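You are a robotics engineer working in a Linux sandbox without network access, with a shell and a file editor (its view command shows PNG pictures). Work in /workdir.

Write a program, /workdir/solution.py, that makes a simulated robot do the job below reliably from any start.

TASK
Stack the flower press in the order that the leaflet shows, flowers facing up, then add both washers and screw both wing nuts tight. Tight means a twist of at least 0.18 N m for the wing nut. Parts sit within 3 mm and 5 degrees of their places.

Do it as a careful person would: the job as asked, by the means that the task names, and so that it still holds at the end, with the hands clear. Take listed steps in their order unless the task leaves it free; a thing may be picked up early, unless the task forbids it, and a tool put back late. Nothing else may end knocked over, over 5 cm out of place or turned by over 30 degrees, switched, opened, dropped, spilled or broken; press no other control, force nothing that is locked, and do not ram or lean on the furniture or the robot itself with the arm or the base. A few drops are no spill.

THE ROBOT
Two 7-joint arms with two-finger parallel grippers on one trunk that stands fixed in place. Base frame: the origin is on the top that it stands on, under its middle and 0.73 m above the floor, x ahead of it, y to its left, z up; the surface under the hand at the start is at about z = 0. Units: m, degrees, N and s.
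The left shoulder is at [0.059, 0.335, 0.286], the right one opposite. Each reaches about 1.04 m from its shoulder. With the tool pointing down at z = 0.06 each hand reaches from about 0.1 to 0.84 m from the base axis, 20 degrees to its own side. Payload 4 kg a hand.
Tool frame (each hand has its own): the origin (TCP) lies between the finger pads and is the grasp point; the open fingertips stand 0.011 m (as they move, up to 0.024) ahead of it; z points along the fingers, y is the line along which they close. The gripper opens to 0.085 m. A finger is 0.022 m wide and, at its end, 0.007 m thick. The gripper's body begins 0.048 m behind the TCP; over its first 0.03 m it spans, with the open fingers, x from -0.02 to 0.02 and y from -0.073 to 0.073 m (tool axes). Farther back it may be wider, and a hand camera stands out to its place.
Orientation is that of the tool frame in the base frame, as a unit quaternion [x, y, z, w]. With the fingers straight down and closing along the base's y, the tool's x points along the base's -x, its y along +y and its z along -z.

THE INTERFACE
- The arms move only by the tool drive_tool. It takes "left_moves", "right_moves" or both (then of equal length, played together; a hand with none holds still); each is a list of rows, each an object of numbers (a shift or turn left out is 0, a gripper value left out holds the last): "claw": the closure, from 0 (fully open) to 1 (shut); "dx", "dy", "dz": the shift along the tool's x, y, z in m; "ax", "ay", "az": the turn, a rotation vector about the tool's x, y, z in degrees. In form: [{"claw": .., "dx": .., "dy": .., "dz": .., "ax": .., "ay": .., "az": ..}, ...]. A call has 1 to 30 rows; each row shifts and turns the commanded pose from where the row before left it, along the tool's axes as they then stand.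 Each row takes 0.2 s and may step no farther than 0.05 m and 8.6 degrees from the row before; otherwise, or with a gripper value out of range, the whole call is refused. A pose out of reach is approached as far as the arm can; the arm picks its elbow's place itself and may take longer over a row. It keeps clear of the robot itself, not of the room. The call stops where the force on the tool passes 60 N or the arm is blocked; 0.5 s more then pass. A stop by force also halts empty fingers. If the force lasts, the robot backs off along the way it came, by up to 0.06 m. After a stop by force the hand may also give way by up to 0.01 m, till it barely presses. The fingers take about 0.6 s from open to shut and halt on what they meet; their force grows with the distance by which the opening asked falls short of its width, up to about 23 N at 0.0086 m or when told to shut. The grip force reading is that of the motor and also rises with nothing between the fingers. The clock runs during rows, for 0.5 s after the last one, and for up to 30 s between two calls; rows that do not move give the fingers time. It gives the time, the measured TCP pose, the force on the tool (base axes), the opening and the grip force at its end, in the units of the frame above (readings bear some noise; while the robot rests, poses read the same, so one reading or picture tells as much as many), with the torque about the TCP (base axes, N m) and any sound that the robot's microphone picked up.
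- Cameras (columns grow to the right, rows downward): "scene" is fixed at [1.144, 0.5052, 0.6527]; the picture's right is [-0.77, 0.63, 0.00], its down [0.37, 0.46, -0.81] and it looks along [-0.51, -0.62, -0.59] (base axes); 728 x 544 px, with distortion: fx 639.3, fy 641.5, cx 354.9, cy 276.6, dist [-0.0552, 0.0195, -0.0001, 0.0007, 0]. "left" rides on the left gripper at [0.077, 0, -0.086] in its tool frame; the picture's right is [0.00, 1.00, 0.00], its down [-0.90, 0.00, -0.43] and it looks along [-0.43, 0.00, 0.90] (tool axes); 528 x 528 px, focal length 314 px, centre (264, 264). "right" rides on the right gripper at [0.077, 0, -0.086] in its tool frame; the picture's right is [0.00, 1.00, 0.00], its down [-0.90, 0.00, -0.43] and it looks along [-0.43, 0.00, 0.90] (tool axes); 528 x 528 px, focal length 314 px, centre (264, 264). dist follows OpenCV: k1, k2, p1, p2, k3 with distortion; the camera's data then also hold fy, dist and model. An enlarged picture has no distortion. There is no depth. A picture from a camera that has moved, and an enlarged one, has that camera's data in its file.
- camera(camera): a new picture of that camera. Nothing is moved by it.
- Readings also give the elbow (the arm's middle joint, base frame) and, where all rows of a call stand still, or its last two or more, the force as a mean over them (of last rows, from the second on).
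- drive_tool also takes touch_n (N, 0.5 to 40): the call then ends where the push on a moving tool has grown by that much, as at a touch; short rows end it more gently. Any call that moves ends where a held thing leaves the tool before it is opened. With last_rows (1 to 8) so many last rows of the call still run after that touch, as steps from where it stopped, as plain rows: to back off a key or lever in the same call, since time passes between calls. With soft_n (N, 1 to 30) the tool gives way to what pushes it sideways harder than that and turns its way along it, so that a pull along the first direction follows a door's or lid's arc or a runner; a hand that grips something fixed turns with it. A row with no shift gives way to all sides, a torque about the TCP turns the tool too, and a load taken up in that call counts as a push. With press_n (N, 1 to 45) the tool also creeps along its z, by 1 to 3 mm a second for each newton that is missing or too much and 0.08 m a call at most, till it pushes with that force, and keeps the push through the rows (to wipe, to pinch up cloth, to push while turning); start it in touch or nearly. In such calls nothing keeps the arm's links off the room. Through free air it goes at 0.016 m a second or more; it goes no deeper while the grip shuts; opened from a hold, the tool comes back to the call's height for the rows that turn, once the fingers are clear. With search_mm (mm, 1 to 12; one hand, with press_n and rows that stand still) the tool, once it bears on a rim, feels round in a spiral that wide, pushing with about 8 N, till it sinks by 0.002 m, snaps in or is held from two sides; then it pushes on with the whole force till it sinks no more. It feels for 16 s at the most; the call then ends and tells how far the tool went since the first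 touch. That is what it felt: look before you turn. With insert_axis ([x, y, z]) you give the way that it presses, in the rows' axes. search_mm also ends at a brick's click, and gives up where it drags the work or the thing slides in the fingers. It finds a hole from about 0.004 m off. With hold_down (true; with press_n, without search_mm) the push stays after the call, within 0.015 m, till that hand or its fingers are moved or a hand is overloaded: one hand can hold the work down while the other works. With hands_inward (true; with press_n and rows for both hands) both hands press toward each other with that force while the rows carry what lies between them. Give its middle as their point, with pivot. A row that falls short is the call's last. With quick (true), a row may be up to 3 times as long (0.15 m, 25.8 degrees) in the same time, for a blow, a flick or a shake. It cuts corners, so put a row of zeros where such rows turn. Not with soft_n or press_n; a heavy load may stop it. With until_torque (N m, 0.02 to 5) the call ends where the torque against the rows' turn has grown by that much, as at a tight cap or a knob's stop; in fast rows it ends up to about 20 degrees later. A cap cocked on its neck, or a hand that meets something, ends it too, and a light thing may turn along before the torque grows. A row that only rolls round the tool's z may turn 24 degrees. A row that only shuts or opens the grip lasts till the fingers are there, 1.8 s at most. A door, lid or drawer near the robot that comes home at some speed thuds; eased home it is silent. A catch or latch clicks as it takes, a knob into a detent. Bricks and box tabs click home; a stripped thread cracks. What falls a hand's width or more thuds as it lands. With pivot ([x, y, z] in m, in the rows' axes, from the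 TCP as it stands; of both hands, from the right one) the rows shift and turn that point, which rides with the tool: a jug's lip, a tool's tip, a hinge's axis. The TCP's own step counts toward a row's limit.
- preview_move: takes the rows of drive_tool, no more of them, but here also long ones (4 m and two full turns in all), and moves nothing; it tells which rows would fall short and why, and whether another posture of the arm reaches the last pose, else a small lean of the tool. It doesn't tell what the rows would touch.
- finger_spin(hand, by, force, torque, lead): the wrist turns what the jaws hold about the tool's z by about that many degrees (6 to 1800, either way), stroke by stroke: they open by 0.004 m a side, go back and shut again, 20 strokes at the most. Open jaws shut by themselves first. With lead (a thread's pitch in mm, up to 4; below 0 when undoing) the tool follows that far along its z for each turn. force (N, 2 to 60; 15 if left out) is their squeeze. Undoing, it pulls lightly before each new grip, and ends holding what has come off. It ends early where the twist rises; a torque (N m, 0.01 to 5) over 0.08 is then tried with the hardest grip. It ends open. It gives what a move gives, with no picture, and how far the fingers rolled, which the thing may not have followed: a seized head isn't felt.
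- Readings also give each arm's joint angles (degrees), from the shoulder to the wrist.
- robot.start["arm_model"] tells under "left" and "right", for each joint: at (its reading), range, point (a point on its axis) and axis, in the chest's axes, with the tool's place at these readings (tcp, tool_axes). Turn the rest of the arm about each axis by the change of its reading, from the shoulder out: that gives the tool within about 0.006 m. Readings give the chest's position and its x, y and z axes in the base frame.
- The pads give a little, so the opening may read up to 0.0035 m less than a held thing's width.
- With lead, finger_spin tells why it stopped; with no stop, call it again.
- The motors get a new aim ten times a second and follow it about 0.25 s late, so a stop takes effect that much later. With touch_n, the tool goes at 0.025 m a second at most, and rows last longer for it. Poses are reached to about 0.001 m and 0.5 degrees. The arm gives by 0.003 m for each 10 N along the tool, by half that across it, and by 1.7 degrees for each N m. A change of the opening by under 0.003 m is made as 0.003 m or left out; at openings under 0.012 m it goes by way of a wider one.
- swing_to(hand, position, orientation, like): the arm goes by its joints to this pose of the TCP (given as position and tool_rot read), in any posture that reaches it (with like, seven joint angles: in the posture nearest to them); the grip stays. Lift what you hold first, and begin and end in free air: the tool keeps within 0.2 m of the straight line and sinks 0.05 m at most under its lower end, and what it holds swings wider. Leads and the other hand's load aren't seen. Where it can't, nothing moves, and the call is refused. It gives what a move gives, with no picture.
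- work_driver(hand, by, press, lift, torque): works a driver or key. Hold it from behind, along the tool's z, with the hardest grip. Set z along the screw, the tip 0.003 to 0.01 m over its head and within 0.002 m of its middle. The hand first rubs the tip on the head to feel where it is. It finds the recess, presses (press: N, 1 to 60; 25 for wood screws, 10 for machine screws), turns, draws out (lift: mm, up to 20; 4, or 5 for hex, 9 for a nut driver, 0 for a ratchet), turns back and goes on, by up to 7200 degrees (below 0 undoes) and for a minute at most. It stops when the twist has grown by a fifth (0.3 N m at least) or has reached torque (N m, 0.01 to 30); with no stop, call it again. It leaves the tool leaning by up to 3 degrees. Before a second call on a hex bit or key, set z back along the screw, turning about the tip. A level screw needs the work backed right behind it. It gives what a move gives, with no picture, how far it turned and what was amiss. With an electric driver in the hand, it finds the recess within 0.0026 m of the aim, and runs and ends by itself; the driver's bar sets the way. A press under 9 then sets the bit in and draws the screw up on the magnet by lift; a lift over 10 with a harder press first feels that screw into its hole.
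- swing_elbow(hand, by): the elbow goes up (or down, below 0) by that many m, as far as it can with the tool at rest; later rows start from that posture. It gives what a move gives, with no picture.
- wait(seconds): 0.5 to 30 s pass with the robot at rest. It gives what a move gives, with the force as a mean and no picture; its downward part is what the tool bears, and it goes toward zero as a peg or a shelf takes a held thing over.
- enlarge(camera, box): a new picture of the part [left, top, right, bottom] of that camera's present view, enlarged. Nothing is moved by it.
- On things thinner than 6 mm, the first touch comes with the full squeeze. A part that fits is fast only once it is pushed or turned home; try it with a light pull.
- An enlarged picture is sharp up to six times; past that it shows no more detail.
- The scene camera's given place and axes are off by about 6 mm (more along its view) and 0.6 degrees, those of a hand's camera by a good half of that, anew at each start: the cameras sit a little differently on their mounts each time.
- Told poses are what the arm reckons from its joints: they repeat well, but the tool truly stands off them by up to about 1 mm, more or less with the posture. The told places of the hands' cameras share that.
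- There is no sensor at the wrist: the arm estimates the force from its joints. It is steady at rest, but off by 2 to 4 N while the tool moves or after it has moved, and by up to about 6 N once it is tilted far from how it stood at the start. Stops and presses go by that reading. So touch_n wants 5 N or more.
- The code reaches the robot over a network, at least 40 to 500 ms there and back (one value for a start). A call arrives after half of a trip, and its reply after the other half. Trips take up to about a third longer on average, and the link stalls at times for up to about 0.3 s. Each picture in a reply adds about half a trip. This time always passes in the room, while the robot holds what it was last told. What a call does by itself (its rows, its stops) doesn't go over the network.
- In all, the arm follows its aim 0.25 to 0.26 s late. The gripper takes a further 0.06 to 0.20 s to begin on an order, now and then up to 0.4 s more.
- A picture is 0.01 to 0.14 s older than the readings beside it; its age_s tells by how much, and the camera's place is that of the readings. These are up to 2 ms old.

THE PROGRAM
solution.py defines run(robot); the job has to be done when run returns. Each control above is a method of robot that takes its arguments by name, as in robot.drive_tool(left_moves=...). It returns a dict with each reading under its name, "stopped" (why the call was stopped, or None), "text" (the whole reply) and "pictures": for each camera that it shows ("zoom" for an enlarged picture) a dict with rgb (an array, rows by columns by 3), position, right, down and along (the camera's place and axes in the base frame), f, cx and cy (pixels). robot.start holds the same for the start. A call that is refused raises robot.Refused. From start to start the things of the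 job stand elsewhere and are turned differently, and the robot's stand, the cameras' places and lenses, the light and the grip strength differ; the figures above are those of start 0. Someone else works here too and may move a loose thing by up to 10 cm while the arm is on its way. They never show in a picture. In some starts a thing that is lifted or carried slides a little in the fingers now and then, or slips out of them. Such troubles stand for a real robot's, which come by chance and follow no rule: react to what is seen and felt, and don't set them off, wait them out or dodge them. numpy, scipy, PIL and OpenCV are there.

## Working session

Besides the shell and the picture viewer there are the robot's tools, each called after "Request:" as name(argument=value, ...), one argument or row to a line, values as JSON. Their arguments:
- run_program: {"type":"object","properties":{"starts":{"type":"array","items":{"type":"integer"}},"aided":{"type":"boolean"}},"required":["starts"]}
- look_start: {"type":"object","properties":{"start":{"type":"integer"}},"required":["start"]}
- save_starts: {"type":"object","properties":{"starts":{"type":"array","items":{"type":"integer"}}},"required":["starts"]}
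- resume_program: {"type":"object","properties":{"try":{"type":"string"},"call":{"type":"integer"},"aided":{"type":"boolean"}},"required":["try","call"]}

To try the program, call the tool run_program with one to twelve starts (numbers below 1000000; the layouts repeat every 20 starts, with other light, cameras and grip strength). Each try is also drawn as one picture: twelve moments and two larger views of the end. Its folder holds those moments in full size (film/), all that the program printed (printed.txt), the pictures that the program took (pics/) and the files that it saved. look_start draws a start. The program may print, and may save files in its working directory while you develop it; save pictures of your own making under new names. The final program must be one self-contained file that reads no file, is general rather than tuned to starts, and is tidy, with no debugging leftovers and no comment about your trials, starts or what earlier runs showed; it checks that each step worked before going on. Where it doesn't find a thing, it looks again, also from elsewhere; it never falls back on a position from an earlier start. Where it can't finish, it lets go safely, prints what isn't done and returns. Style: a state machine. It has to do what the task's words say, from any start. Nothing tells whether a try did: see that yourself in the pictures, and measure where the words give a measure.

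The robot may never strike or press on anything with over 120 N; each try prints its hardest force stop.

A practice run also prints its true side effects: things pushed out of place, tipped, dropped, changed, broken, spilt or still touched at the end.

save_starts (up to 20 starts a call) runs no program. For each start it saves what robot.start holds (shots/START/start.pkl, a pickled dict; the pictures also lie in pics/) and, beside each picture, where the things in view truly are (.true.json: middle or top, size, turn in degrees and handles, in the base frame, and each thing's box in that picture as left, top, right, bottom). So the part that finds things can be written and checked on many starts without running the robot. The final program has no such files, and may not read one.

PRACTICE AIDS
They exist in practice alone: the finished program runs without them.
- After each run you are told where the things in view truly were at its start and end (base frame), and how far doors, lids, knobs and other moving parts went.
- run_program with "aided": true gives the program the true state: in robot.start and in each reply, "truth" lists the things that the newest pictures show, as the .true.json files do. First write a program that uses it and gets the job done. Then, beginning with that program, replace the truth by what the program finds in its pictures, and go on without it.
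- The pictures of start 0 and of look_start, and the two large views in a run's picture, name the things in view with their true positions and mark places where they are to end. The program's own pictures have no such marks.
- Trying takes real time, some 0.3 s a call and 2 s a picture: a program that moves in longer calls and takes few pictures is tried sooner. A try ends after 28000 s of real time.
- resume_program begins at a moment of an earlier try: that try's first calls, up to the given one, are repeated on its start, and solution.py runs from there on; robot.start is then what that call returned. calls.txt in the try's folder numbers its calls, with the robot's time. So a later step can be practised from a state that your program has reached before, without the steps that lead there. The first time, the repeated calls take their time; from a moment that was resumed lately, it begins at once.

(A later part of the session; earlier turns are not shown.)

```bash
cd /workdir && ls && wc -l dev/*.py && cat build.sh && cat dev/p1_geometry.py
```

```text
__pycache__
build.sh
dev
emb.sh
mont.py
pics
runs
shots
solution.py
start0
summ.py
t.py
v
    2 dev/_emb.py
   39 dev/base.py
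   58 dev/dbg.py
   25 dev/e1.py
   33 dev/e2.py
   35 dev/e3.py
   15 dev/e4.py
   49 dev/e5.py
   37 dev/e6.py
   20 dev/e7.py
   20 dev/geo.py
   42 dev/lib.py
  118 dev/p1_geometry.py
  321 dev/p2_vision.py
  180 dev/p3_parts.py
  327 dev/p4_arm.py
  477 dev/p5_job.py
 1798 total
#!/bin/sh
cd /workdir; cat dev/p[0-9]*.py "$@" > solution.py; python3 -m py_compile solution.py
"""Assemble a flower press with a two-armed robot.

The leaflet gives the order of the sheets. Each sheet, the lid and the washers are
threaded onto the two bolts of the base; each wing nut is stood up, set on its bolt
and turned until it is tight. The file holds, in this order: geometry, vision, the
arms, and the state machine that does the job.
"""
import itertools
from dataclasses import dataclass

import cv2
import numpy as np
from scipy.optimize import least_squares, linear_sum_assignment
from scipy.spatial.transform import Rotation

# Sizes of the kit (m).
PLATE_SIZE = (0.160, 0.055)
HOLE_X = 0.066
HOLE_RADIUS = 0.0038
FLOWERS = ("fern", "poppy", "marigold", "lavender")
THICKNESS = {"base": 0.014, "lid": 0.012, "spacer": 0.004, **dict.fromkeys(FLOWERS, 0.0025)}
BOARD_SIZE = (0.76, 0.33)
BOARD_Z = 0.008
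RAIL_Z = 0.015
BOLT_TOP_Z = 0.074
BOLT_RADIUS = 0.003
BOLT_FLAT_RADIUS = 0.002
BOLT_CHAMFER = 0.0012
WASHER_RADIUS = 0.009
WASHER_BORE = 0.0033
WASHER_THICKNESS = 0.0016
HUB_RADIUS = 0.0067
HUB_HEIGHT = 0.009
WING_OUTLINE = 0.001 * np.array([(6.7, 1.5), (9.2, 2.2), (16.5, 10.5), (16.9, 12.0), (16.2, 16.0),
                                 (14.9, 17.9), (13.0, 18.6), (9.7, 18.0), (8.6, 16.8), (5.2, 9.0)])
LEAFLET_SIZE = (0.420, 0.3035)
LEAFLET_SLOPE = np.radians(60.0)
LEAFLET_CELL = (0.081, 0.0863)

UP = np.array([0.0, 0.0, 1.0])


class Setback(Exception):
    """A step did not work out; the state machine decides how to go on."""


# ---------------------------------------------------------------- geometry

def unit(v):
    return v / np.maximum(np.linalg.norm(v, axis=-1, keepdims=True), 1e-12)


def wrap(angle, period=360.0):
    return (angle + period / 2) % period - period / 2


def heading(angle):
    """Level unit vector at an angle (degrees) from the base's x."""
    a = np.radians(angle)
    return np.stack([np.cos(a), np.sin(a), np.zeros_like(a)], axis=-1)


def bearing(v):
    return float(np.degrees(np.arctan2(v[1], v[0])))


def at_height(point, z):
    return np.array([point[0], point[1], z])


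def gap(a, b):
    """Level distance between two points."""
    return float(np.hypot(a[0] - b[0], a[1] - b[1]))


def rigid(rotation, origin):
    frame = np.eye(4)
    frame[:3, :3], frame[:3, 3] = rotation, origin
    return frame


def level_frame(origin, yaw):
    return rigid(Rotation.from_euler("z", yaw, degrees=True).as_matrix(), origin)


def nudge(step):
    """Frame for a small shift (m) and rotation vector (radians)."""
    return rigid(cv2.Rodrigues(np.array(step[3:6], float))[0], step[:3])


def apply(frame, points):
    return np.asarray(points) @ frame[:3, :3].T + frame[:3, 3]


def invert(frame):
    return rigid(frame[:3, :3].T, -frame[:3, :3].T @ frame[:3, 3])


def tilt_of(frame):
    return float(np.degrees(np.arccos(np.clip(frame[2, 2], -1, 1))))


def box_corners(xs, ys, zs):
    return np.array(list(itertools.product(xs, ys, zs)))


def ring(radius, count, z=0.0):
    """Points on a circle about the z axis, and their outward normals."""
    normals = heading(np.arange(count) * 360.0 / count)
    return normals * radius + z * UP, normals


def fingertip_reach(opening):
    """How far the fingertips stand ahead of the TCP; they swing forward as they close."""
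    return float(np.interp(opening, [0.0, 0.017, 0.034, 0.055, 0.07, 0.085],
                           [0.0240, 0.0238, 0.0227, 0.0196, 0.0160, 0.0110]))
```

```bash
cd /workdir && cat dev/p2_vision.py
```

```text
# ---------------------------------------------------------------- vision

class View:
    """A picture with the camera that took it. `mount` corrects the camera's told place."""

    def __init__(self, picture, mount=None):
        axes = np.column_stack([picture["right"], picture["down"], picture["along"]])
        self.told = rigid(Rotation.from_matrix(axes).as_matrix(), picture["position"])
        self.mount = np.eye(4) if mount is None else mount
        self.focal = np.array([picture["f"], picture.get("fy", picture["f"])], float)
        self.centre = np.array([picture["cx"], picture["cy"]], float)
        self.dist = picture.get("dist")
        self.rgb = cv2.GaussianBlur(np.asarray(picture["rgb"], np.float32), (0, 0), 0.7)
        self.size = np.array(self.rgb.shape[1::-1])
        self.clear = np.ones(self.rgb.shape[:2], np.float32)
        self.tool = None

    @property
    def frame(self):
        return self.told @ self.mount

    def project(self, points):
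        local = apply(invert(self.frame), points)
        flat = local[..., :2] / np.maximum(local[..., 2:], 1e-3)
        if self.dist is not None:
            r2 = np.minimum((flat ** 2).sum(-1, keepdims=True), 1.0)
            flat = flat * (1 + self.dist[0] * r2 + self.dist[1] * r2 ** 2)
        return flat * self.focal + self.centre

    def pixels_per_metre(self, point):
        return self.focal[0] / max(apply(invert(self.frame), point)[2], 0.02)

    def hide(self, corners):
        """Leave out of all searches what lies behind the convex body with these corners."""
        outline = np.clip(self.project(corners), -2e4, 2e4).astype(np.int32)
        cv2.fillConvexPoly(self.clear, cv2.convexHull(outline), 0.0)

    def sample(self, pixels):
        """Colours at a 2-D array of pixel places, and whether each place is in clear view."""
        places = np.clip(pixels - 0.5, -1e4, 1e4).astype(np.float32)
        colours = cv2.remap(self.rgb, places, None, cv2.INTER_LINEAR, borderMode=cv2.BORDER_REPLICATE)
        return colours, cv2.remap(self.clear, places, None, cv2.INTER_LINEAR) > 0.99

    def sees(self, points):
        return self.sample(self.project(np.atleast_2d(points))[None])[1][0]


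class Patch:
    """A picture redrawn to scale on a rectangle in the xy plane of a frame."""

    def __init__(self, view, frame, size, pitch):
        self.frame, self.pitch = frame, pitch
        counts = [int(round(s / pitch / 2)) for s in size]
        self.x, self.y = np.meshgrid(*[np.arange(-n, n + 1) * pitch for n in counts])
        self.points = apply(frame, np.stack([self.x, self.y, 0 * self.x], -1))
        self.rgb, self.seen = view.sample(view.project(self.points))

    def colour(self, where=True):
        chosen = self.seen & where
        return np.median(self.rgb[chosen], axis=0) if chosen.any() else np.zeros(3)


def log_colour(rgb):
    return np.log(rgb + 12.0)


def warmth(rgb):
    """Higher on paper, card and wood than on the blue board."""
    return log_colour(rgb) @ np.float32([1.0, 0.0, -0.6])


def blueness(rgb):
    return log_colour(rgb) @ np.float32([0.0, -1.0, 1.0])


def shifted(image, dx, dy):
    """The image as seen from a place dx, dy pixels farther on."""
    return cv2.warpAffine(image, np.float32([[1, 0, -dx], [0, 1, -dy]]), image.shape[1::-1])


def best_peaks(score, floor, spacing, most):
    """Rows and columns of the highest separate peaks of a score map."""
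    score = score.copy()
    for _ in range(most):
        row, column = np.unravel_index(np.argmax(score), score.shape)
        if score[row, column] < floor:
            return
        yield row, column
        cv2.circle(score, (int(column), int(row)), int(spacing), -1e9, -1)


def find_rectangles(patch, feature, size, contrast, floor, most):
    """Rectangles inside which the feature is higher: (score, centre, yaw), best first."""
    rows, columns = patch.seen.shape
    side = int(np.hypot(rows, columns)) + 2
    length, width = size[0] / patch.pitch, size[1] / patch.pitch
    layers = np.dstack([feature(patch.rgb), patch.seen]).astype(np.float32)
    best = np.full((rows, columns), -1.0, np.float32)
    best_angle = np.zeros((rows, columns))
    for angle in np.arange(0.0, 180.0, 2.0):
        turn = cv2.getRotationMatrix2D(((columns - 1) / 2, (rows - 1) / 2), angle, 1.0)
        turn[:, 2] += (side - columns) / 2, (side - rows) / 2
        turned = cv2.warpAffine(layers, turn, (side, side))
        sides = []
        for dx, dy, span, offset in ((0, 1, (int(length), 1), width / 2), (1, 0, (1, int(width)), length / 2)):
            ahead, behind = shifted(turned, 2 * dx, 2 * dy), shifted(turned, -2 * dx, -2 * dy)
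            rise = (ahead[..., 0] - behind[..., 0]) * (ahead[..., 1] * behind[..., 1] > 0.99)
            rise = cv2.blur(np.clip(rise / contrast, -1, 1), span)
            sides += [shifted(rise, -offset * dx, -offset * dy), -shifted(rise, offset * dx, offset * dy)]
        score = 0.3 * (sides[0] + sides[1]) + 0.2 * (sides[2] + sides[3])
        score = cv2.warpAffine(score, turn, (columns, rows), flags=cv2.INTER_LINEAR | cv2.WARP_INVERSE_MAP)
        best_angle[score > best] = angle
        best = np.maximum(best, score)
    yaw = bearing(patch.frame[:3, 0])
    return [(float(best[peak]), patch.points[peak], yaw + best_angle[peak])
            for peak in best_peaks(best, floor, width / 3, most)]


def match_edges(view, points, normals, reach, feature=None):
    """Look along each outline normal for the edge.

    With a feature, the edge is its steepest outward fall; without, the innermost strong
    change of colour. Gives the edge pixels, the normals in the picture and which were found.
    """
    pixels = view.project(points)
    tangents = unit(view.project(points + 1e-4 * normals[1]) - pixels)
    across = tangents[:, ::-1] * [1, -1]
    outward = view.project(points + 1e-4 * normals[0]) - pixels
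    across *= np.where((across * outward).sum(-1, keepdims=True) < 0, -1, 1)
    scale = view.pixels_per_metre(points.mean(0))
    span = int(max(reach * scale, 2.0) * 2) + 2
    steps = np.arange(-span, span + 1) / 2
    line = pixels[:, None] + steps[None, :, None] * across[:, None]
    looks = [view.sample(line + side * tangents[:, None]) for side in (-1.5, 0.0, 1.5)]
    colours = np.mean([look[0] for look in looks], axis=0)
    if feature is None:
        strength = np.linalg.norm(colours[:, 2:] - colours[:, :-2], axis=-1) / (colours.mean((1, 2))[:, None] + 20)
    else:
        values = feature(colours)
        strength = values[:, :-2] - values[:, 2:]
    inner = strength[:, 1:-1]
    crest = (inner >= strength[:, :-2]) & (inner > strength[:, 2:]) & (inner > 0.035)
    crest &= inner >= (0.45 if feature is None else 0.999) * (inner * crest).max(1, keepdims=True)
    index = crest.argmax(1) + 1
    before, here, after = (strength[np.arange(len(points)), index + k] for k in (-1, 0, 1))
    offset = steps[index + 1] + 0.25 * (after - before) / np.maximum(2 * here - before - after, 1e-6)
    seen = looks[1][1].all(1)
    return pixels + offset[:, None] * across, across, crest.any(1) & seen, seen


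def fit_outline(views, outline, frame, spread, reaches, feature=None):
    """Move a frame until the outline that rides on it lies on the edges in the pictures.

    `outline` is (points, outward normals, tangents) in the frame; `spread` says how far the
    frame may be off along and about its own axes. Gives the frame and, for each outline
    point, 1 where an edge bears it out, 0 where none does and NaN where it is out of sight.
    """
    points, directions = outline[0], np.array(outline[1:])
    spread, step = np.asarray(spread, float), np.zeros(6)

    def misses(scaled, matches):
        placed = apply(frame @ nudge(scaled * spread), points)
        return [((view.project(placed) - edge) * across).sum(-1)
                for view, (edge, across, _, _) in zip(views, matches)]

    for reach in reaches:
        now = frame @ nudge(step * spread)
        matches = [match_edges(view, apply(now, points), directions @ now[:3, :3].T, reach, feature)
                   for view in views]
        slack = [max(0.5, reach * view.pixels_per_metre(now[:3, 3]) / 5) for view in views]

        def residuals(scaled):
            parts = [(miss / s)[match[2]] for miss, s, match in zip(misses(scaled, matches), slack, matches)]
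            errors = np.concatenate(parts)
            return np.concatenate([np.sign(errors) * np.sqrt(np.log1p(errors ** 2)), scaled])

        step = least_squares(residuals, step, diff_step=None, max_nfev=15).x
    borne = [match[2] & (np.abs(miss) < 2.5 * s) for miss, s, match in zip(misses(step, matches), slack, matches)]
    seen = np.any([match[3] for match in matches], axis=0)
    return frame @ nudge(step * spread), np.where(seen, np.any(borne, axis=0), np.nan)


def rectangle_outline(size, hole_places=()):
    """Edge of a rectangle about the origin, and the rims of the holes in it."""
    x, y = size[0] / 2, size[1] / 2
    pairs = [((t * x, s * y, 0), (0, s, 0)) for s in (1, -1) for t in np.linspace(-0.96, 0.96, 36)]
    pairs += [((s * x, t * y, 0), (s, 0, 0)) for s in (1, -1) for t in np.linspace(-0.9, 0.9, 16)]
    pairs += [(p + (place, 0, 0), -n) for place in hole_places for p, n in zip(*ring(HOLE_RADIUS, 20))]
    points, normals = np.array(pairs, float).transpose(1, 0, 2)
    return points, normals, np.cross(UP, normals)


def plate_outline(holes):
    return rectangle_outline(PLATE_SIZE, (HOLE_X, -HOLE_X) if holes else ())


def share(support):
    """Share of the outline in sight that edges bear out; 0 if too little is in sight."""
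    return float(np.nanmean(support)) if np.isfinite(support).mean() > 0.35 else 0.0


def flower_tints(rgb, paper):
    """Masks of the pixels that have each flower's colour, given the colour of the paper."""
    red, green, blue = np.moveaxis(log_colour(rgb) - log_colour(paper), -1, 0)
    return {"fern": (green - red > 0.07) & (green - blue > 0.15),
            "poppy": (red - green > 0.45) & (np.abs(green - blue) < 0.5 * (red - green)),
            "marigold": (green - blue > 0.45) & (red > green) & (red - green < 0.45 * (green - blue)),
            "lavender": (blue - green > 0.18) & (red > green)}


@dataclass
class Plate:
    """A plate-shaped part. Its frame lies in the top face, x toward the head of its print."""
    kind: str
    frame: np.ndarray
    support: float = 1.0

    @property
    def centre(self):
        return self.frame[:3, 3]

    @property
    def yaw(self):
        return bearing(self.frame[:3, 0])

    def overlaps(self, other, margin=0.0):
        boxes = [(tuple(p.centre[:2] * 1000), tuple(np.add(PLATE_SIZE, margin) * 1000), p.yaw) for p in (self, other)]
        return cv2.rotatedRectangleIntersection(*boxes)[0] != cv2.INTERSECT_NONE


def name_plate(view, frame, board_colour):
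    """Tell from its colours which part lies in the frame: (kind, +1 or -1 for the head's end)."""
    patch = Patch(view, frame, (0.150, 0.047), 0.001)
    middle = patch.seen & (np.abs(patch.x) < 0.056)
    if middle.sum() < 1500:
        return None, 1
    ground = patch.colour((np.abs(patch.y) > 0.019) | (np.abs(patch.x) > 0.056))
    red, green, blue = log_colour(ground) - log_colour(board_colour)
    if red - blue < 0.18 or red < 0.1:
        return None, 1
    if red - blue < 0.72:
        tints = {kind: mask & middle for kind, mask in flower_tints(patch.rgb, ground).items()}
        kind = max(FLOWERS, key=lambda k: tints[k].sum() * (0.3 if k == "fern" else 1.0))
        if tints[kind].sum() < 150:
            return None, 1
        print_mask = tints[kind]
    else:
        light = warmth(patch.rgb)
        border = np.maximum(light[2:6].mean(0), light[-6:-2].mean(0))
        print_mask = middle & (np.abs(patch.y) < 0.016) & (light < np.minimum(light[2:6].mean(0), light[-6:-2].mean(0)) - 0.25)
        reddish = (red - green) > 0.52
        kind = "spacer" if not reddish else "lid" if print_mask.sum() > 0.07 * middle.sum() else "base"
        if kind != "lid":
            return kind, 1
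    lead = patch.x[print_mask].mean()
    return kind, (1 if (lead > 0) != (kind in ("fern", "lid")) else -1)


def find_plates(view, frame, size, board_colour, pitch=0.0015):
    """All plates that lie about level in a region of the picture."""
    patch = Patch(view, frame, size, pitch)
    plates = []
    for score, centre, yaw in find_rectangles(patch, warmth, PLATE_SIZE, 0.3, 0.55, 14):
        kind, end = name_plate(view, level_frame(centre, yaw), board_colour)
        if kind:
            plates.append(Plate(kind, level_frame(centre, yaw + 90 * (1 - end)), score))
    return plates


def find_board(view, centre=(0.5, -0.05), size=(1.1, 1.3)):
    """Frame of the blue board, x along it and y toward the robot, and its colour."""
    patch = Patch(view, level_frame((*centre, BOARD_Z), 0.0), size, 0.005)
    found = find_rectangles(patch, blueness, BOARD_SIZE, 0.12, 0.4, 1)
    if not found:
        raise Setback("the board is not in sight")
    _, middle, yaw = found[0]
    return level_frame(middle, yaw if heading(yaw + 90) @ middle < 0 else yaw + 180)


def board_colour_in(view, board):
    patch = Patch(view, board, np.subtract(BOARD_SIZE, 0.04), 0.004)
    if patch.seen.sum() < 50:
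        raise Setback("the board is not in sight")
    tone = warmth(patch.rgb) - 0.4 * log_colour(patch.rgb).mean(-1)
    return patch.colour(tone < np.percentile(tone[patch.seen], 35))




def whiteness(rgb):
    return log_colour(rgb).min(-1)


def leaflet_sheet(leaflet):
    """Frame in the middle of the printed sheet, from the frame at the middle of its foot."""
    return leaflet @ nudge([0, 0, 0, LEAFLET_SLOPE, 0, 0]) @ level_frame((0, LEAFLET_SIZE[1] / 2, 0), 0.0)


def fit_leaflet(view, leaflet, spread, reaches):
    sheet = leaflet_sheet(np.eye(4))
    points, normals, tangents = rectangle_outline(LEAFLET_SIZE)
    outline = apply(sheet, points), normals @ sheet[:3, :3].T, tangents @ sheet[:3, :3].T
    frame, support = fit_outline([view], outline, leaflet, spread, reaches, whiteness)
    return frame, share(support)


def find_leaflet(view, board):
    """Frame of the leaflet, which stands along the edge of the board that is nearer to the robot."""
    fits = []
    for distance in (0.01, 0.05):
        foot = board @ level_frame((0, BOARD_SIZE[1] / 2 + distance, -BOARD_Z), 0.0)
        patch = Patch(view, leaflet_sheet(foot), (0.9, 0.45), 0.004)
        for _, centre, _ in find_rectangles(patch, whiteness, LEAFLET_SIZE, 0.25, 0.25, 1):
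            eye = view.frame[:3, 3]
            centre = eye + (centre - eye) * (eye[2] - patch.frame[2, 3]) / (eye[2] - centre[2])
            guess = rigid(foot[:3, :3], foot[:3, 3] + centre - patch.frame[:3, 3])
            fits.append(fit_leaflet(view, guess, (0.04, 0.04, 0.01, 0.01, 0.01, 0.08), (0.03, 0.02, 0.01, 0.005)))
    frame, support = max(fits, key=lambda fit: fit[1], default=(None, 0.0))
    if support < 0.6:
        raise Setback("the leaflet is not in sight")
    return frame
```

```bash
cd /workdir && cat dev/p3_parts.py
```

```text
def edge_directions(patch):
    """Cosine and sine of twice each edge's direction, highest on the crest of clear edges."""
    light = log_colour(patch.rgb)
    gx, gy = (cv2.Sobel(light, cv2.CV_32F, *order, scale=0.125) for order in ((1, 0), (0, 1)))
    xx, xy, yy = (gx * gx).sum(-1), (gx * gy).sum(-1), (gy * gy).sum(-1)
    seen = cv2.erode(patch.seen.astype(np.float32), np.ones((3, 3)))
    weight = seen / (0.6 * (xx + yy) + cv2.GaussianBlur(xx + yy, (0, 0), 3.5) + 0.008 ** 2)
    return (xx - yy) * weight, 2 * xy * weight


def cast_flat(points, eye):
    """Where points appear in the xy plane when seen from the eye."""
    return (eye + (points - eye) * (eye[2] / (eye[2] - points[..., 2:])))[..., :2]


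def outline_scores(view, outline, frame, size, pitch):
    """Slide an outline over a region of the frame's xy plane; scores are about 1 where edges bear it out."""
    eye = apply(invert(frame), view.frame[:3, 3])
    flat, ahead = (cast_flat(p, eye) / pitch for p in (outline[0], outline[0] + 1e-4 * outline[2]))
    half = int(np.abs(flat).max()) + 2
    patch = Patch(view, frame, np.add(size, 2 * half * pitch), pitch)
    tx, ty = unit(ahead - flat).T
    score = 0.0
    for field, weights in zip(edge_directions(patch), (ty * ty - tx * tx, -2 * tx * ty)):
        kernel = np.zeros((2 * half + 1, 2 * half + 1), np.float32)
        for corner in itertools.product((0, 1), repeat=2):
            cells = np.floor(flat).astype(int) + corner
            np.add.at(kernel, tuple((cells + half).T[::-1]), weights * np.prod(1 - np.abs(flat - cells), axis=1))
        score = score + cv2.filter2D(field, -1, kernel / len(flat))
    return patch, score * (np.abs(patch.x) <= size[0] / 2) * (np.abs(patch.y) <= size[1] / 2)


def seek(view, outline, guess, radius, pitch):
    """The place, level with a guess and near it, where an outline fits best, and its score."""
    patch, score = outline_scores(view, outline, level_frame(guess, 0.0), (2 * radius, 2 * radius), pitch)
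    peak = np.unravel_index(score.argmax(), score.shape)
    near = np.hypot(patch.x - patch.x[peak], patch.y - patch.y[peak]) < 4 * pitch
    crest = np.maximum(score - 0.7 * score[peak], 1e-9) * near
    return (patch.points * crest[..., None]).sum((0, 1)) / crest.sum(), float(score[peak])


def ring_outline(radius, bore=None):
    """Outline of a flat disc, or of a ring if it has a bore."""
    points, normals = ring(radius, 60)
    if bore:
        rim, outward = ring(bore, 30)
        points, normals = np.vstack([points, rim]), np.vstack([normals, -outward])
    return points, normals, np.cross(UP, normals)


def bolt_outline(toward_eye):
    """A bolt's flat top, the far side of its chamfer and the upper end of its shank."""
    level = unit(at_height(toward_eye, 0.0))
    rim, outward = ring(BOLT_RADIUS, 90, -BOLT_CHAMFER)
    far = outward @ level < 0
    sideways = np.repeat([np.cross(UP, level), np.cross(level, UP)], 16, axis=0)
    flanks = BOLT_RADIUS * sideways - np.outer(BOLT_CHAMFER + np.tile(np.linspace(0, 0.005, 16), 2), UP)
    parts = [ring_outline(BOLT_FLAT_RADIUS), (rim[far], outward[far], np.cross(UP, outward[far])),
             (flanks, sideways, [UP] * len(flanks))]
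    return tuple(np.vstack(part) for part in zip(*parts))


def find_bolt(view, guess, radius):
    """The middle of a bolt's top near a guess, or None."""
    guess = at_height(guess, BOLT_TOP_Z)
    place, score = seek(view, bolt_outline(view.frame[:3, 3] - guess), guess, radius, 0.00012)
    return place if score > 0.48 else None


def bolt_top(press, end):
    return at_height(apply(press, (end * HOLE_X, 0, 0)), BOLT_TOP_Z)


def press_between(tops):
    """Frame of the press, on the board, from its two bolt tops."""
    return level_frame(at_height((tops[0] + tops[1]) / 2, BOARD_Z), bearing(tops[0] - tops[1]))


def fit_mount(sightings, press):
    """Where a hand's camera really sits, from sightings (view, end, pixel) of the bolt tops.

    Gives the correction to its told place, the frame of the press and the worst miss left.
    """
    spread = np.array(3 * [0.0035] + 3 * [np.radians(0.35)])

    def press_at(numbers):
        return press @ level_frame((numbers[6] / 1000, numbers[7] / 1000, 0.0), numbers[8])

    def misses(numbers):
        errors = []
        for view, end, pixel in sightings:
            view.mount, top = nudge(numbers[:6] * spread), bolt_top(press_at(numbers), end)
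            errors += list((view.project(top) - pixel) / view.pixels_per_metre(top))
        return np.array(errors)

    numbers = least_squares(lambda n: np.concatenate([misses(n) / 0.0003, n[:6]]), np.zeros(9)).x
    return nudge(numbers[:6] * spread), press_at(numbers), np.abs(misses(numbers)).max()


WASHER_OUTLINE = ring_outline(WASHER_RADIUS, WASHER_BORE)


def find_washers(view, frame, size, pitch=0.0007):
    """Places of what looks like a washer in a region, the most likely first."""
    patch, score = outline_scores(view, WASHER_OUTLINE, frame, size, pitch)
    return [(float(score[peak]), patch.points[peak]) for peak in best_peaks(score, 0.25, 0.015 / pitch, 4)]


def brassiness(rgb):
    red, green, blue = np.moveaxis(log_colour(rgb), -1, 0)
    return np.minimum(2 * green - red - blue, red - blue)


def nut_bodies():
    """Corners of the hub and the two wings. The nut's z is its axis, from the hub's foot up; x runs along the wings."""
    hub = np.vstack([ring(HUB_RADIUS, 32, z)[0] for z in (0.0, HUB_HEIGHT)])
    return [hub] + [np.array([(side * x, y, z) for x, z in WING_OUTLINE for y in (-0.0014, 0.0014)]) for side in (1, -1)]


def nut_outline(frame, eye):
    """A wing nut's silhouette in its own frame, as seen from the eye."""
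    eye = apply(invert(frame), eye)
    across = np.linalg.svd(eye[None])[2][1:].T

    def flat(points):
        return ((points - eye) @ across / ((points - eye) @ -unit(eye))[..., None] * 1000).astype(np.float32)

    bodies = nut_bodies()
    hulls = [body[cv2.convexHull(flat(body), returnPoints=False)[:, 0]] for body in bodies]
    samples = []
    for hull in hulls:
        others = [flat(other) for other in hulls if other is not hull]
        for a, b in zip(hull, np.roll(hull, -1, axis=0)):
            normal = unit(np.cross(b - a, a - eye))
            normal *= np.sign(normal @ (a - hull.mean(0)))
            count = int(np.ceil(np.linalg.norm(np.cross(b - a, unit(eye))) / 0.0012))
            for point in a + np.outer((np.arange(count) + 0.5) / count, b - a):
                if all(cv2.pointPolygonTest(other, flat(point + 0.0003 * normal).tolist(), False) < 0 for other in others):
                    samples.append((point, normal, unit(b - a)))
    return tuple(np.array(samples).transpose(1, 0, 2))


def fit_nut(view, frame, spread, reaches=(0.003, 0.0015, 0.0008)):
    support = None
    for reach in reaches:
        outline = nut_outline(frame, view.frame[:3, 3])
        frame, support = fit_outline([view], outline, frame, spread, [reach], brassiness)
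    show([view], outline[0], frame, support)
    return frame, share(support)


NUT_STANDING = level_frame((0, 0, 0), 0.0)
NUT_LYING = rigid([[0, 0, 1], [1, 0, 0], [0, 1, 0]], (-HUB_HEIGHT, 0, HUB_RADIUS))
NUT_ON_WINGS = nudge([0, 0, 0, 0, np.radians(29), 0]) @ NUT_LYING


def find_nuts(view, frame, size, pitch=0.0008):
    """Wing nuts that lie or stand on the frame's xy plane: (score, frame of the nut), best first."""
    patch = Patch(view, frame, size, pitch)
    brass = (np.clip((brassiness(patch.rgb) - 0.25) / 0.25, 0, 1) * patch.seen).astype(np.float32)
    found = []
    for peak in best_peaks(cv2.GaussianBlur(brass, (0, 0), 0.008 / pitch), 0.2, 0.025 / pitch, 6):
        middle = level_frame(patch.points[peak], 0.0)
        eye, half = view.frame[:3, 3] - middle[:3, 3], int(0.045 / pitch)
        near = Patch(view, middle, (0.13, 0.13), pitch)
        blob = np.clip((brassiness(near.rgb) - 0.25) / 0.25, 0, 1).astype(np.float32)
        matches = []
        for rest, yaw in itertools.product((NUT_STANDING, NUT_LYING, NUT_ON_WINGS), range(0, 360, 8)):
            nut = level_frame((0, 0, 0), yaw) @ rest
            shape = np.zeros((2 * half + 1, 2 * half + 1), np.float32)
            for body in nut_bodies():
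                corners = (cast_flat(apply(nut, body), eye) / pitch + half) * 16
                cv2.fillConvexPoly(shape, cv2.convexHull(corners.astype(np.int32)), 1.0, shift=4)
            around = cv2.dilate(shape, np.ones((17, 17)))
            common, covered = (cv2.filter2D(blob * near.seen, -1, kernel) for kernel in (shape, around))
            overlap = common / (shape.sum() + covered - common) * (np.hypot(near.x, near.y) < 0.02)
            best = np.unravel_index(overlap.argmax(), overlap.shape)
            matches.append((float(overlap[best]), level_frame(near.points[best], 0.0) @ nut))
        found.append(max(matches, key=lambda match: match[0]))
    return sorted([match for match in found if match[0] > 0.3], key=lambda match: -match[0])
```

```bash
cd /workdir && cat dev/p4_arm.py
```

```text
# ---------------------------------------------------------------- the arms
#
# A pose is (x, y, z, azimuth, lean). The fingers always close along a level line. The
# azimuth is the side on which the hand's camera stands; a positive lean tips the fingers
# toward that side, which brings the camera on top.

CARRY_Z = 0.112
HIGH_Z = 0.37
FULL_OPENING = 0.085
ARM_REACH = 0.716
JOINT_MARGIN = np.array([10, 10, 10, 6, 10, 6, 14])
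ELBOW_SWIVEL = 15.0
LINK_RADIUS = 0.062


def hand_spheres(opening):
    """Spheres (x, y, z, radius) in the tool frame: two for the fingertips, then hand, camera and wrist."""
    pairs = [(0, opening / 2 + 0.003, 0.010, 0.012), (0, 0.012 + 0.39 * opening, -0.035, 0.020),
             (0, 0.041 + 0.13 * opening, -0.065, 0.022), (0.06, 0.028, -0.14, 0.030)]
    single = [(0, 0, -0.105, 0.043), (0, 0, -0.15, 0.045), (0, 0, -0.2, 0.045), (0, 0, -0.25, 0.046),
              (0, 0, -0.31, 0.052), (-0.035, 0, -0.092, 0.024), (0.08, 0, -0.095, 0.024)]
    return np.array([(x, side * y, z, r) for x, y, z, r in pairs for side in (1, -1)] + single)


def tool_axes(azimuth, lean):
    side, a = heading(np.asarray(azimuth, float)), np.radians(np.asarray(lean, float))[..., None]
    x, z = side * np.cos(a) + UP * np.sin(a), side * np.sin(a) - UP * np.cos(a)
    return np.stack([x, np.cross(z, x), z], axis=-1)


def tool_frame(pose):
    return rigid(tool_axes(pose[3], pose[4]), pose[:3])


def pose_of(frame):
    azimuth = bearing(np.cross(UP, frame[:3, 1]))
    return np.array([*frame[:3, 3], azimuth, np.degrees(np.arctan2(frame[:3, 2] @ heading(azimuth), -frame[2, 2]))])


def pose_with(point_in_tool, place, azimuth, lean=0.0):
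    """The pose that brings a point of the tool frame to a place."""
    return np.array([*(place - tool_axes(azimuth, lean) @ point_in_tool), azimuth, lean])


def moved(pose, shift):
    return pose + np.array([*shift, 0.0, 0.0])


def raised(pose, z):
    return moved(pose, UP * (z - pose[2]))


def between(waypoints, stride=0.047, turn=8.3):
    """Poses at even steps along straight lines through the waypoints."""
    poses = [waypoints[0]]
    for a, b in zip(waypoints, waypoints[1:]):
        count = np.ceil(max(np.linalg.norm((b - a)[:3]) / stride, np.linalg.norm((b - a)[3:]) / turn, 1))
        poses += list(np.linspace(a, b, int(count) + 1)[1:])
    return np.array(poses)


class Room:
    """What the arms have to keep clear of."""

    def __init__(self):
        self.board = self.leaflet = self.press = None
        self.busy = None

    def to_busy_arm(self, arm, centres, radii):
        """Least distance of an arm's spheres from the other arm, while that one holds the press."""
        if self.busy is None or self.busy[0] is arm:
            return np.ones(len(centres))
        other_centres, other_radii = self.busy[1:]
        apart = np.linalg.norm(centres[:, :, None] - other_centres[0], axis=-1)
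        return (apart - radii[:, None] - other_radii).min((1, 2))

    def to_leaflet(self, points):
        if self.leaflet is None:
            return np.ones(points.shape[:-1])
        x, y, z = np.moveaxis(apply(invert(self.leaflet), points), -1, 0)
        face, top = z * np.cos(LEAFLET_SLOPE) - y * np.sin(LEAFLET_SLOPE), LEAFLET_SIZE[1] * np.sin(LEAFLET_SLOPE)
        return np.max([face, z - top, np.abs(x) - LEAFLET_SIZE[0] / 2, y - 0.2], axis=0)

    def to_work(self, points):
        """Distance to the board with its parts, the bolts, and whatever lies beyond the board's ends."""
        floor = np.full(points.shape[:-1], RAIL_Z + 0.004)
        if self.board is not None:
            along = np.abs(apply(invert(self.board), points)[..., 0])
            floor += np.clip(2 * (along - BOARD_SIZE[0] / 2), 0.0, 0.1)
        room = points[..., 2] - floor
        if self.press is not None:
            local = apply(invert(self.press), points)
            to_bolt = np.hypot(np.abs(local[..., 0]) - HOLE_X, local[..., 1]) - BOLT_RADIUS
            room = np.minimum(room, np.hypot(np.maximum(to_bolt, 0), np.maximum(points[..., 2] - BOLT_TOP_Z, 0)))
        return room


class Arm:
    """One arm with its gripper and camera."""

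    def __init__(self, robot, side, room):
        self.robot, self.side, self.room = robot, side, room
        self.reading = robot.start
        self.outward = 1.0 if side == "left" else -1.0
        model, chest = robot.start["arm_model"][side], np.array(robot.start["chest position"])
        self.shoulder, elbow, wrist = np.array(model["point"])[[1, 3, 5]] + chest
        tcp, axes = model["tcp"] + chest, np.array(model["tool_axes"]).T
        self.lengths = np.linalg.norm([elbow - self.shoulder, wrist - elbow, tcp - wrist], axis=1)
        self.limits = np.array(model["range"], float)
        self.aim = self.frame
        self.camera_in_tool = invert(rigid(axes, self.frame[:3, 3])) @ View(robot.start["pictures"][side]).told
        self.mount = None
        self.parked = False

    # -- readings

    def read(self, name):
        return self.reading[f"{self.side}_{name}"]

    @property
    def frame(self):
        return rigid(Rotation.from_quat(self.read("tool_rot")).as_matrix(), self.read("position"))

    @property
    def pose(self):
        return pose_of(self.frame)

    @property
    def opening(self):
        return self.read("gripper_width")

    # -- reach

    def _joint_angles(self, elbow, wrist, axes):
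        """The turn about each joint's axis, from the axis before it to the one after it."""
        upper, fore, hand = unit(elbow - self.shoulder), unit(wrist - elbow), axes[..., 2]
        up = np.broadcast_to(UP, upper.shape)
        chain = np.stack([np.broadcast_to(heading(0.0), upper.shape), up, unit(np.cross(up, upper)), upper,
                          unit(np.cross(upper, fore)), fore, unit(np.cross(fore, hand)), hand, axes[..., 0]], axis=-2)
        before, axis, after = chain[..., :-2, :], chain[..., 1:-1, :], chain[..., 2:, :]
        turns = np.degrees(np.arctan2((np.cross(before, after) * axis).sum(-1), (before * after).sum(-1)))
        out = self.outward
        return wrap(turns * [-out, 1, out, 1, out, 1, out] + [90 * out, 0, 0, 0, 0, 0, -90 * out])

    def posture(self, poses, swivel=ELBOW_SWIVEL):
        """Joint angles, elbow and wrist for poses, with the elbow swung outward by `swivel`."""
        axes = tool_axes(poses[..., 3], poses[..., 4])
        wrist = poses[..., :3] - self.lengths[2] * axes[..., 2]
        span = np.linalg.norm(wrist - self.shoulder, axis=-1, keepdims=True)
        line = (wrist - self.shoulder) / span
        ahead = (self.lengths[0] ** 2 - self.lengths[1] ** 2 + span ** 2) / (2 * span)
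        top = unit(UP - line[..., 2:] * line)
        sideways = top * np.cos(np.radians(swivel)) + self.outward * np.cross(top, line) * np.sin(np.radians(swivel))
        elbow = self.shoulder + ahead * line + np.sqrt(np.maximum(self.lengths[0] ** 2 - ahead ** 2, 1e-6)) * sideways
        return self._joint_angles(elbow, wrist, axes), elbow, wrist

    def body(self, poses, opening):
        """Spheres around the hand and the links for each pose: their centres and their radii."""
        _, elbow, wrist = self.posture(poses)
        spheres = hand_spheres(opening)
        hand = poses[:, None, :3] + np.einsum("nij,kj->nki", tool_axes(poses[:, 3], poses[:, 4]), spheres[:, :3])
        links = np.stack([a + t * (b - a) for a, b in ((self.shoulder, elbow), (elbow, wrist))
                          for t in np.linspace(0.25, 1, 6)], axis=1)
        return np.concatenate([hand, links], axis=1), np.concatenate([spheres[:, 3], np.full(links.shape[1], LINK_RADIUS)])

    def ease(self, poses, opening=FULL_OPENING):
        """How comfortably the arm takes each pose: below 0 it cannot, from 1 on it has room to spare."""
        poses = np.atleast_2d(poses)
        joints, _, wrist = self.posture(poses)
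        slack = np.minimum(joints - self.limits[:, 0], self.limits[:, 1] - joints) - JOINT_MARGIN
        centres, radii = self.body(poses, opening)
        return np.min([slack.min(-1) / 20, (np.abs(joints[:, 5]) - 18) / 20,
                       (ARM_REACH - np.linalg.norm(wrist - self.shoulder, axis=-1)) / 0.03,
                       ((self.room.to_work(centres) - radii)[:, 2:].min(-1) - 0.002) / 0.012,
                       ((self.room.to_leaflet(centres) - radii).min(-1) - 0.004) / 0.025,
                       (self.room.to_busy_arm(self, centres, radii) - 0.015) / 0.03], axis=0)

    def route(self, start, goal):
        """Waypoints from one raised pose to another that keep within the joints' ranges and well clear of things."""
        least = min(0.0, *self.ease([start, goal])) - 0.15
        turn = wrap(goal[3] - start[3])
        best, best_cost = None, np.inf
        for azimuth in start[3] + np.array([turn, turn - np.copysign(360, turn)]):
            end = np.array([*goal[:3], azimuth, goal[4]])
            ways = [[]]
            for z, share_of_way, share_of_turn in itertools.product((0.2, HIGH_Z), (0.5, 0.2, 0.8, 0, 1), (0.5, 0, 1)):
                via = raised(start + share_of_way * (end - start), z)
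                via[3:] = start[3] + share_of_turn * (azimuth - start[3]), 0.0
                inward = at_height(self.shoulder - via[:3], 0.0)
                via = moved(via, unit(inward) * max(np.linalg.norm(inward) - (0.66 if z < HIGH_Z else 0.57), 0))
                ways += [[via], [via, raised(end, max(z, end[2]))], [raised(start, max(z, start[2])), via]]
            for way in ways:
                poses = between([start, *way, end])
                if len(poses) >= best_cost:
                    continue
                ease = self.ease(poses)
                sweep = (self.room.to_leaflet(poses[:, :3]) - 0.075) / 0.04
                from_ends = np.minimum(np.arange(len(poses)), np.arange(len(poses))[::-1])
                comfort = np.minimum(ease + 0.15 * from_ends * (from_ends < 4), 1.0)
                cost = len(poses) + 10 * (1 - comfort.min()) + 40 * np.maximum(1 - sweep, 0).max()
                if ease.min() >= least and sweep.min() >= min(0.0, sweep[0], sweep[-1]) - 0.1 and cost < best_cost:
                    best, best_cost = [*way, end], cost
        if best is None:
            raise Setback(f"no clear way for the {self.side} arm")
        return best

    # -- motion

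    def _play(self, rows, **options):
        """Run rows; True if they all ran."""
        for first in range(0, len(rows), 30):
            self.reading = self.robot.drive_tool(**{f"{self.side}_moves": rows[first:first + 30]}, **options)
            if self.reading["stopped"]:
                self.aim = self.frame
                return False
        return True

    def _rows(self, waypoints, stride):
        start = pose_of(self.aim)
        start[3] = waypoints[0][3] + wrap(start[3] - waypoints[0][3])
        rows = []
        for pose in between([start, *waypoints], stride)[1:]:
            step = invert(self.aim) @ tool_frame(pose)
            shift, turn = step[:3, 3].round(4), Rotation.from_matrix(step[:3, :3]).as_rotvec(degrees=True).round(1)
            rows.append(dict(zip(("dx", "dy", "dz", "ax", "ay", "az"), [*shift.tolist(), *turn.tolist()])))
            self.aim = self.aim @ nudge([*shift, *np.radians(turn)])
        return rows

    def move(self, pose, stride=0.04, **options):
        """Go straight to a pose nearby; True unless a touch ended the move."""
        self.parked = False
        done = self._play(self._rows([pose], stride), **options)
        if np.linalg.norm(self.frame[:3, 3] - self.aim[:3, 3]) > 0.012:
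            self.aim = self.frame
            raise Setback(f"the {self.side} arm fell short")
        return done

    def close_in(self, pose, heights=(0.010, 0.004, 0.0)):
        """Come down to a pose in steps, taking out what the joints' friction leaves over; gives the pose aimed at."""
        trim = np.zeros(5)
        for height in (*heights, 0.0, 0.0):
            goal = moved(pose, height * UP)
            self.move(goal + trim)
            miss = goal - self.pose
            miss[3] = wrap(miss[3])

            if height == 0 and np.linalg.norm(miss[:2]) < 0.00045:
                break
            trim += 0.8 * miss
        return pose_of(self.aim)

    def travel(self, goal):
        """Go to a raised pose by a clear way."""
        start = pose_of(self.aim)
        if start[2] < CARRY_Z - 0.004:
            start = raised(start, CARRY_Z)
            self.move(start)
        self.parked = False
        self._play(self._rows([start, *self.route(start, goal)], 0.047)[1:])
        miss = invert(tool_frame(goal)) @ self.frame
        if np.linalg.norm(miss[:3, 3]) > 0.006 or Rotation.from_matrix(miss[:3, :3]).magnitude() > 0.04:
            self.aim = self.frame
            raise Setback(f"the {self.side} arm fell short")

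    def park(self, swing=False):
        """Wait high up at the robot's side, in the posture that the plans assume."""
        if self.parked:
            return
        spot = at_height(self.shoulder + 0.43 * heading(42 * self.outward), HIGH_Z)
        poses = np.array([(*spot, azimuth, 0.0) for azimuth in range(0, 360, 10)])
        pose = poses[np.abs(self.posture(poses)[0][:, 6] - np.clip(self.read("joint angles")[6], -80, 80)).argmin()]
        joints = self.posture(pose)[0]
        if swing:
            self.move(raised(self.pose, HIGH_Z))
        else:
            self.travel(pose)
        if np.abs(joints - self.read("joint angles")).max() > 45 or gap(self.pose, spot) > 0.02:
            quaternion = Rotation.from_matrix(tool_axes(*pose[3:])).as_quat()
            self.reading = self.robot.swing_to(hand=self.side, position=spot.tolist(), orientation=quaternion.tolist(),
                                               like=joints.tolist())
            self.aim = tool_frame(pose)
            rep(self,'swung')
        self.parked = True

    def roll(self, angle, sink=0.0, step=24.0, **options):
        """Turn about the tool's own axis, clockwise as seen from the wrist; True unless it was stopped."""
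        count = int(np.ceil(abs(angle) / step))
        self.aim = self.aim @ level_frame(sink * UP, angle)
        return self._play(count * [{"az": float(angle / count), "dz": float(sink / count)}], **options)

    def open_to(self, opening):
        self._play([{"claw": float(np.clip(1 - opening / FULL_OPENING, 0, 1))}])

    # -- the camera

    def _view(self, picture):
        view = View(picture, self.mount)
        view.tool = view.told @ invert(self.camera_in_tool)
        inner, tip = self.opening / 2, fingertip_reach(self.opening)
        bodies = [box_corners((-0.022, 0.022), (-0.05, 0.05), (-0.07, -0.046))]
        for side in (1, -1):
            bodies.append(box_corners((-0.013, 0.013), side * np.array([inner - 0.0015, inner + 0.012]), (-0.02, tip + 0.002)))
            bodies.append(np.vstack([box_corners((-0.02, 0.02), side * np.array([inner - 0.002, inner + 0.028]), [tip - 0.03]),
                                     box_corners((-0.02, 0.02), side * np.array([min(inner, 0.015), 0.08]), [-0.06])]))
        for corners in bodies:
            view.hide(apply(view.tool, corners))
        return view

    def look(self):
        return self._view(self.robot.camera(camera=self.side)["pictures"][self.side])

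    def look_closely(self, view, points, margin):
        """An enlarged picture of the part of the present view around these points."""
        box = box_around(view, points, margin)
        return self._view(self.robot.enlarge(camera=self.side, box=box)["pictures"]["zoom"])


def box_around(view, points, margin):
    points = np.atleast_2d(points)
    pixels = view.project(points)
    low, high = pixels.min(0), pixels.max(0)
    half = (high - low) / 2 + margin * view.pixels_per_metre(points.mean(0))
    half = np.clip((half / view.size).max(), 1 / 12, 0.5) * view.size
    centre = np.clip((low + high) / 2, half, view.size - half)
    return [int(round(n)) for n in (*(centre - half), *(centre + half))]
```

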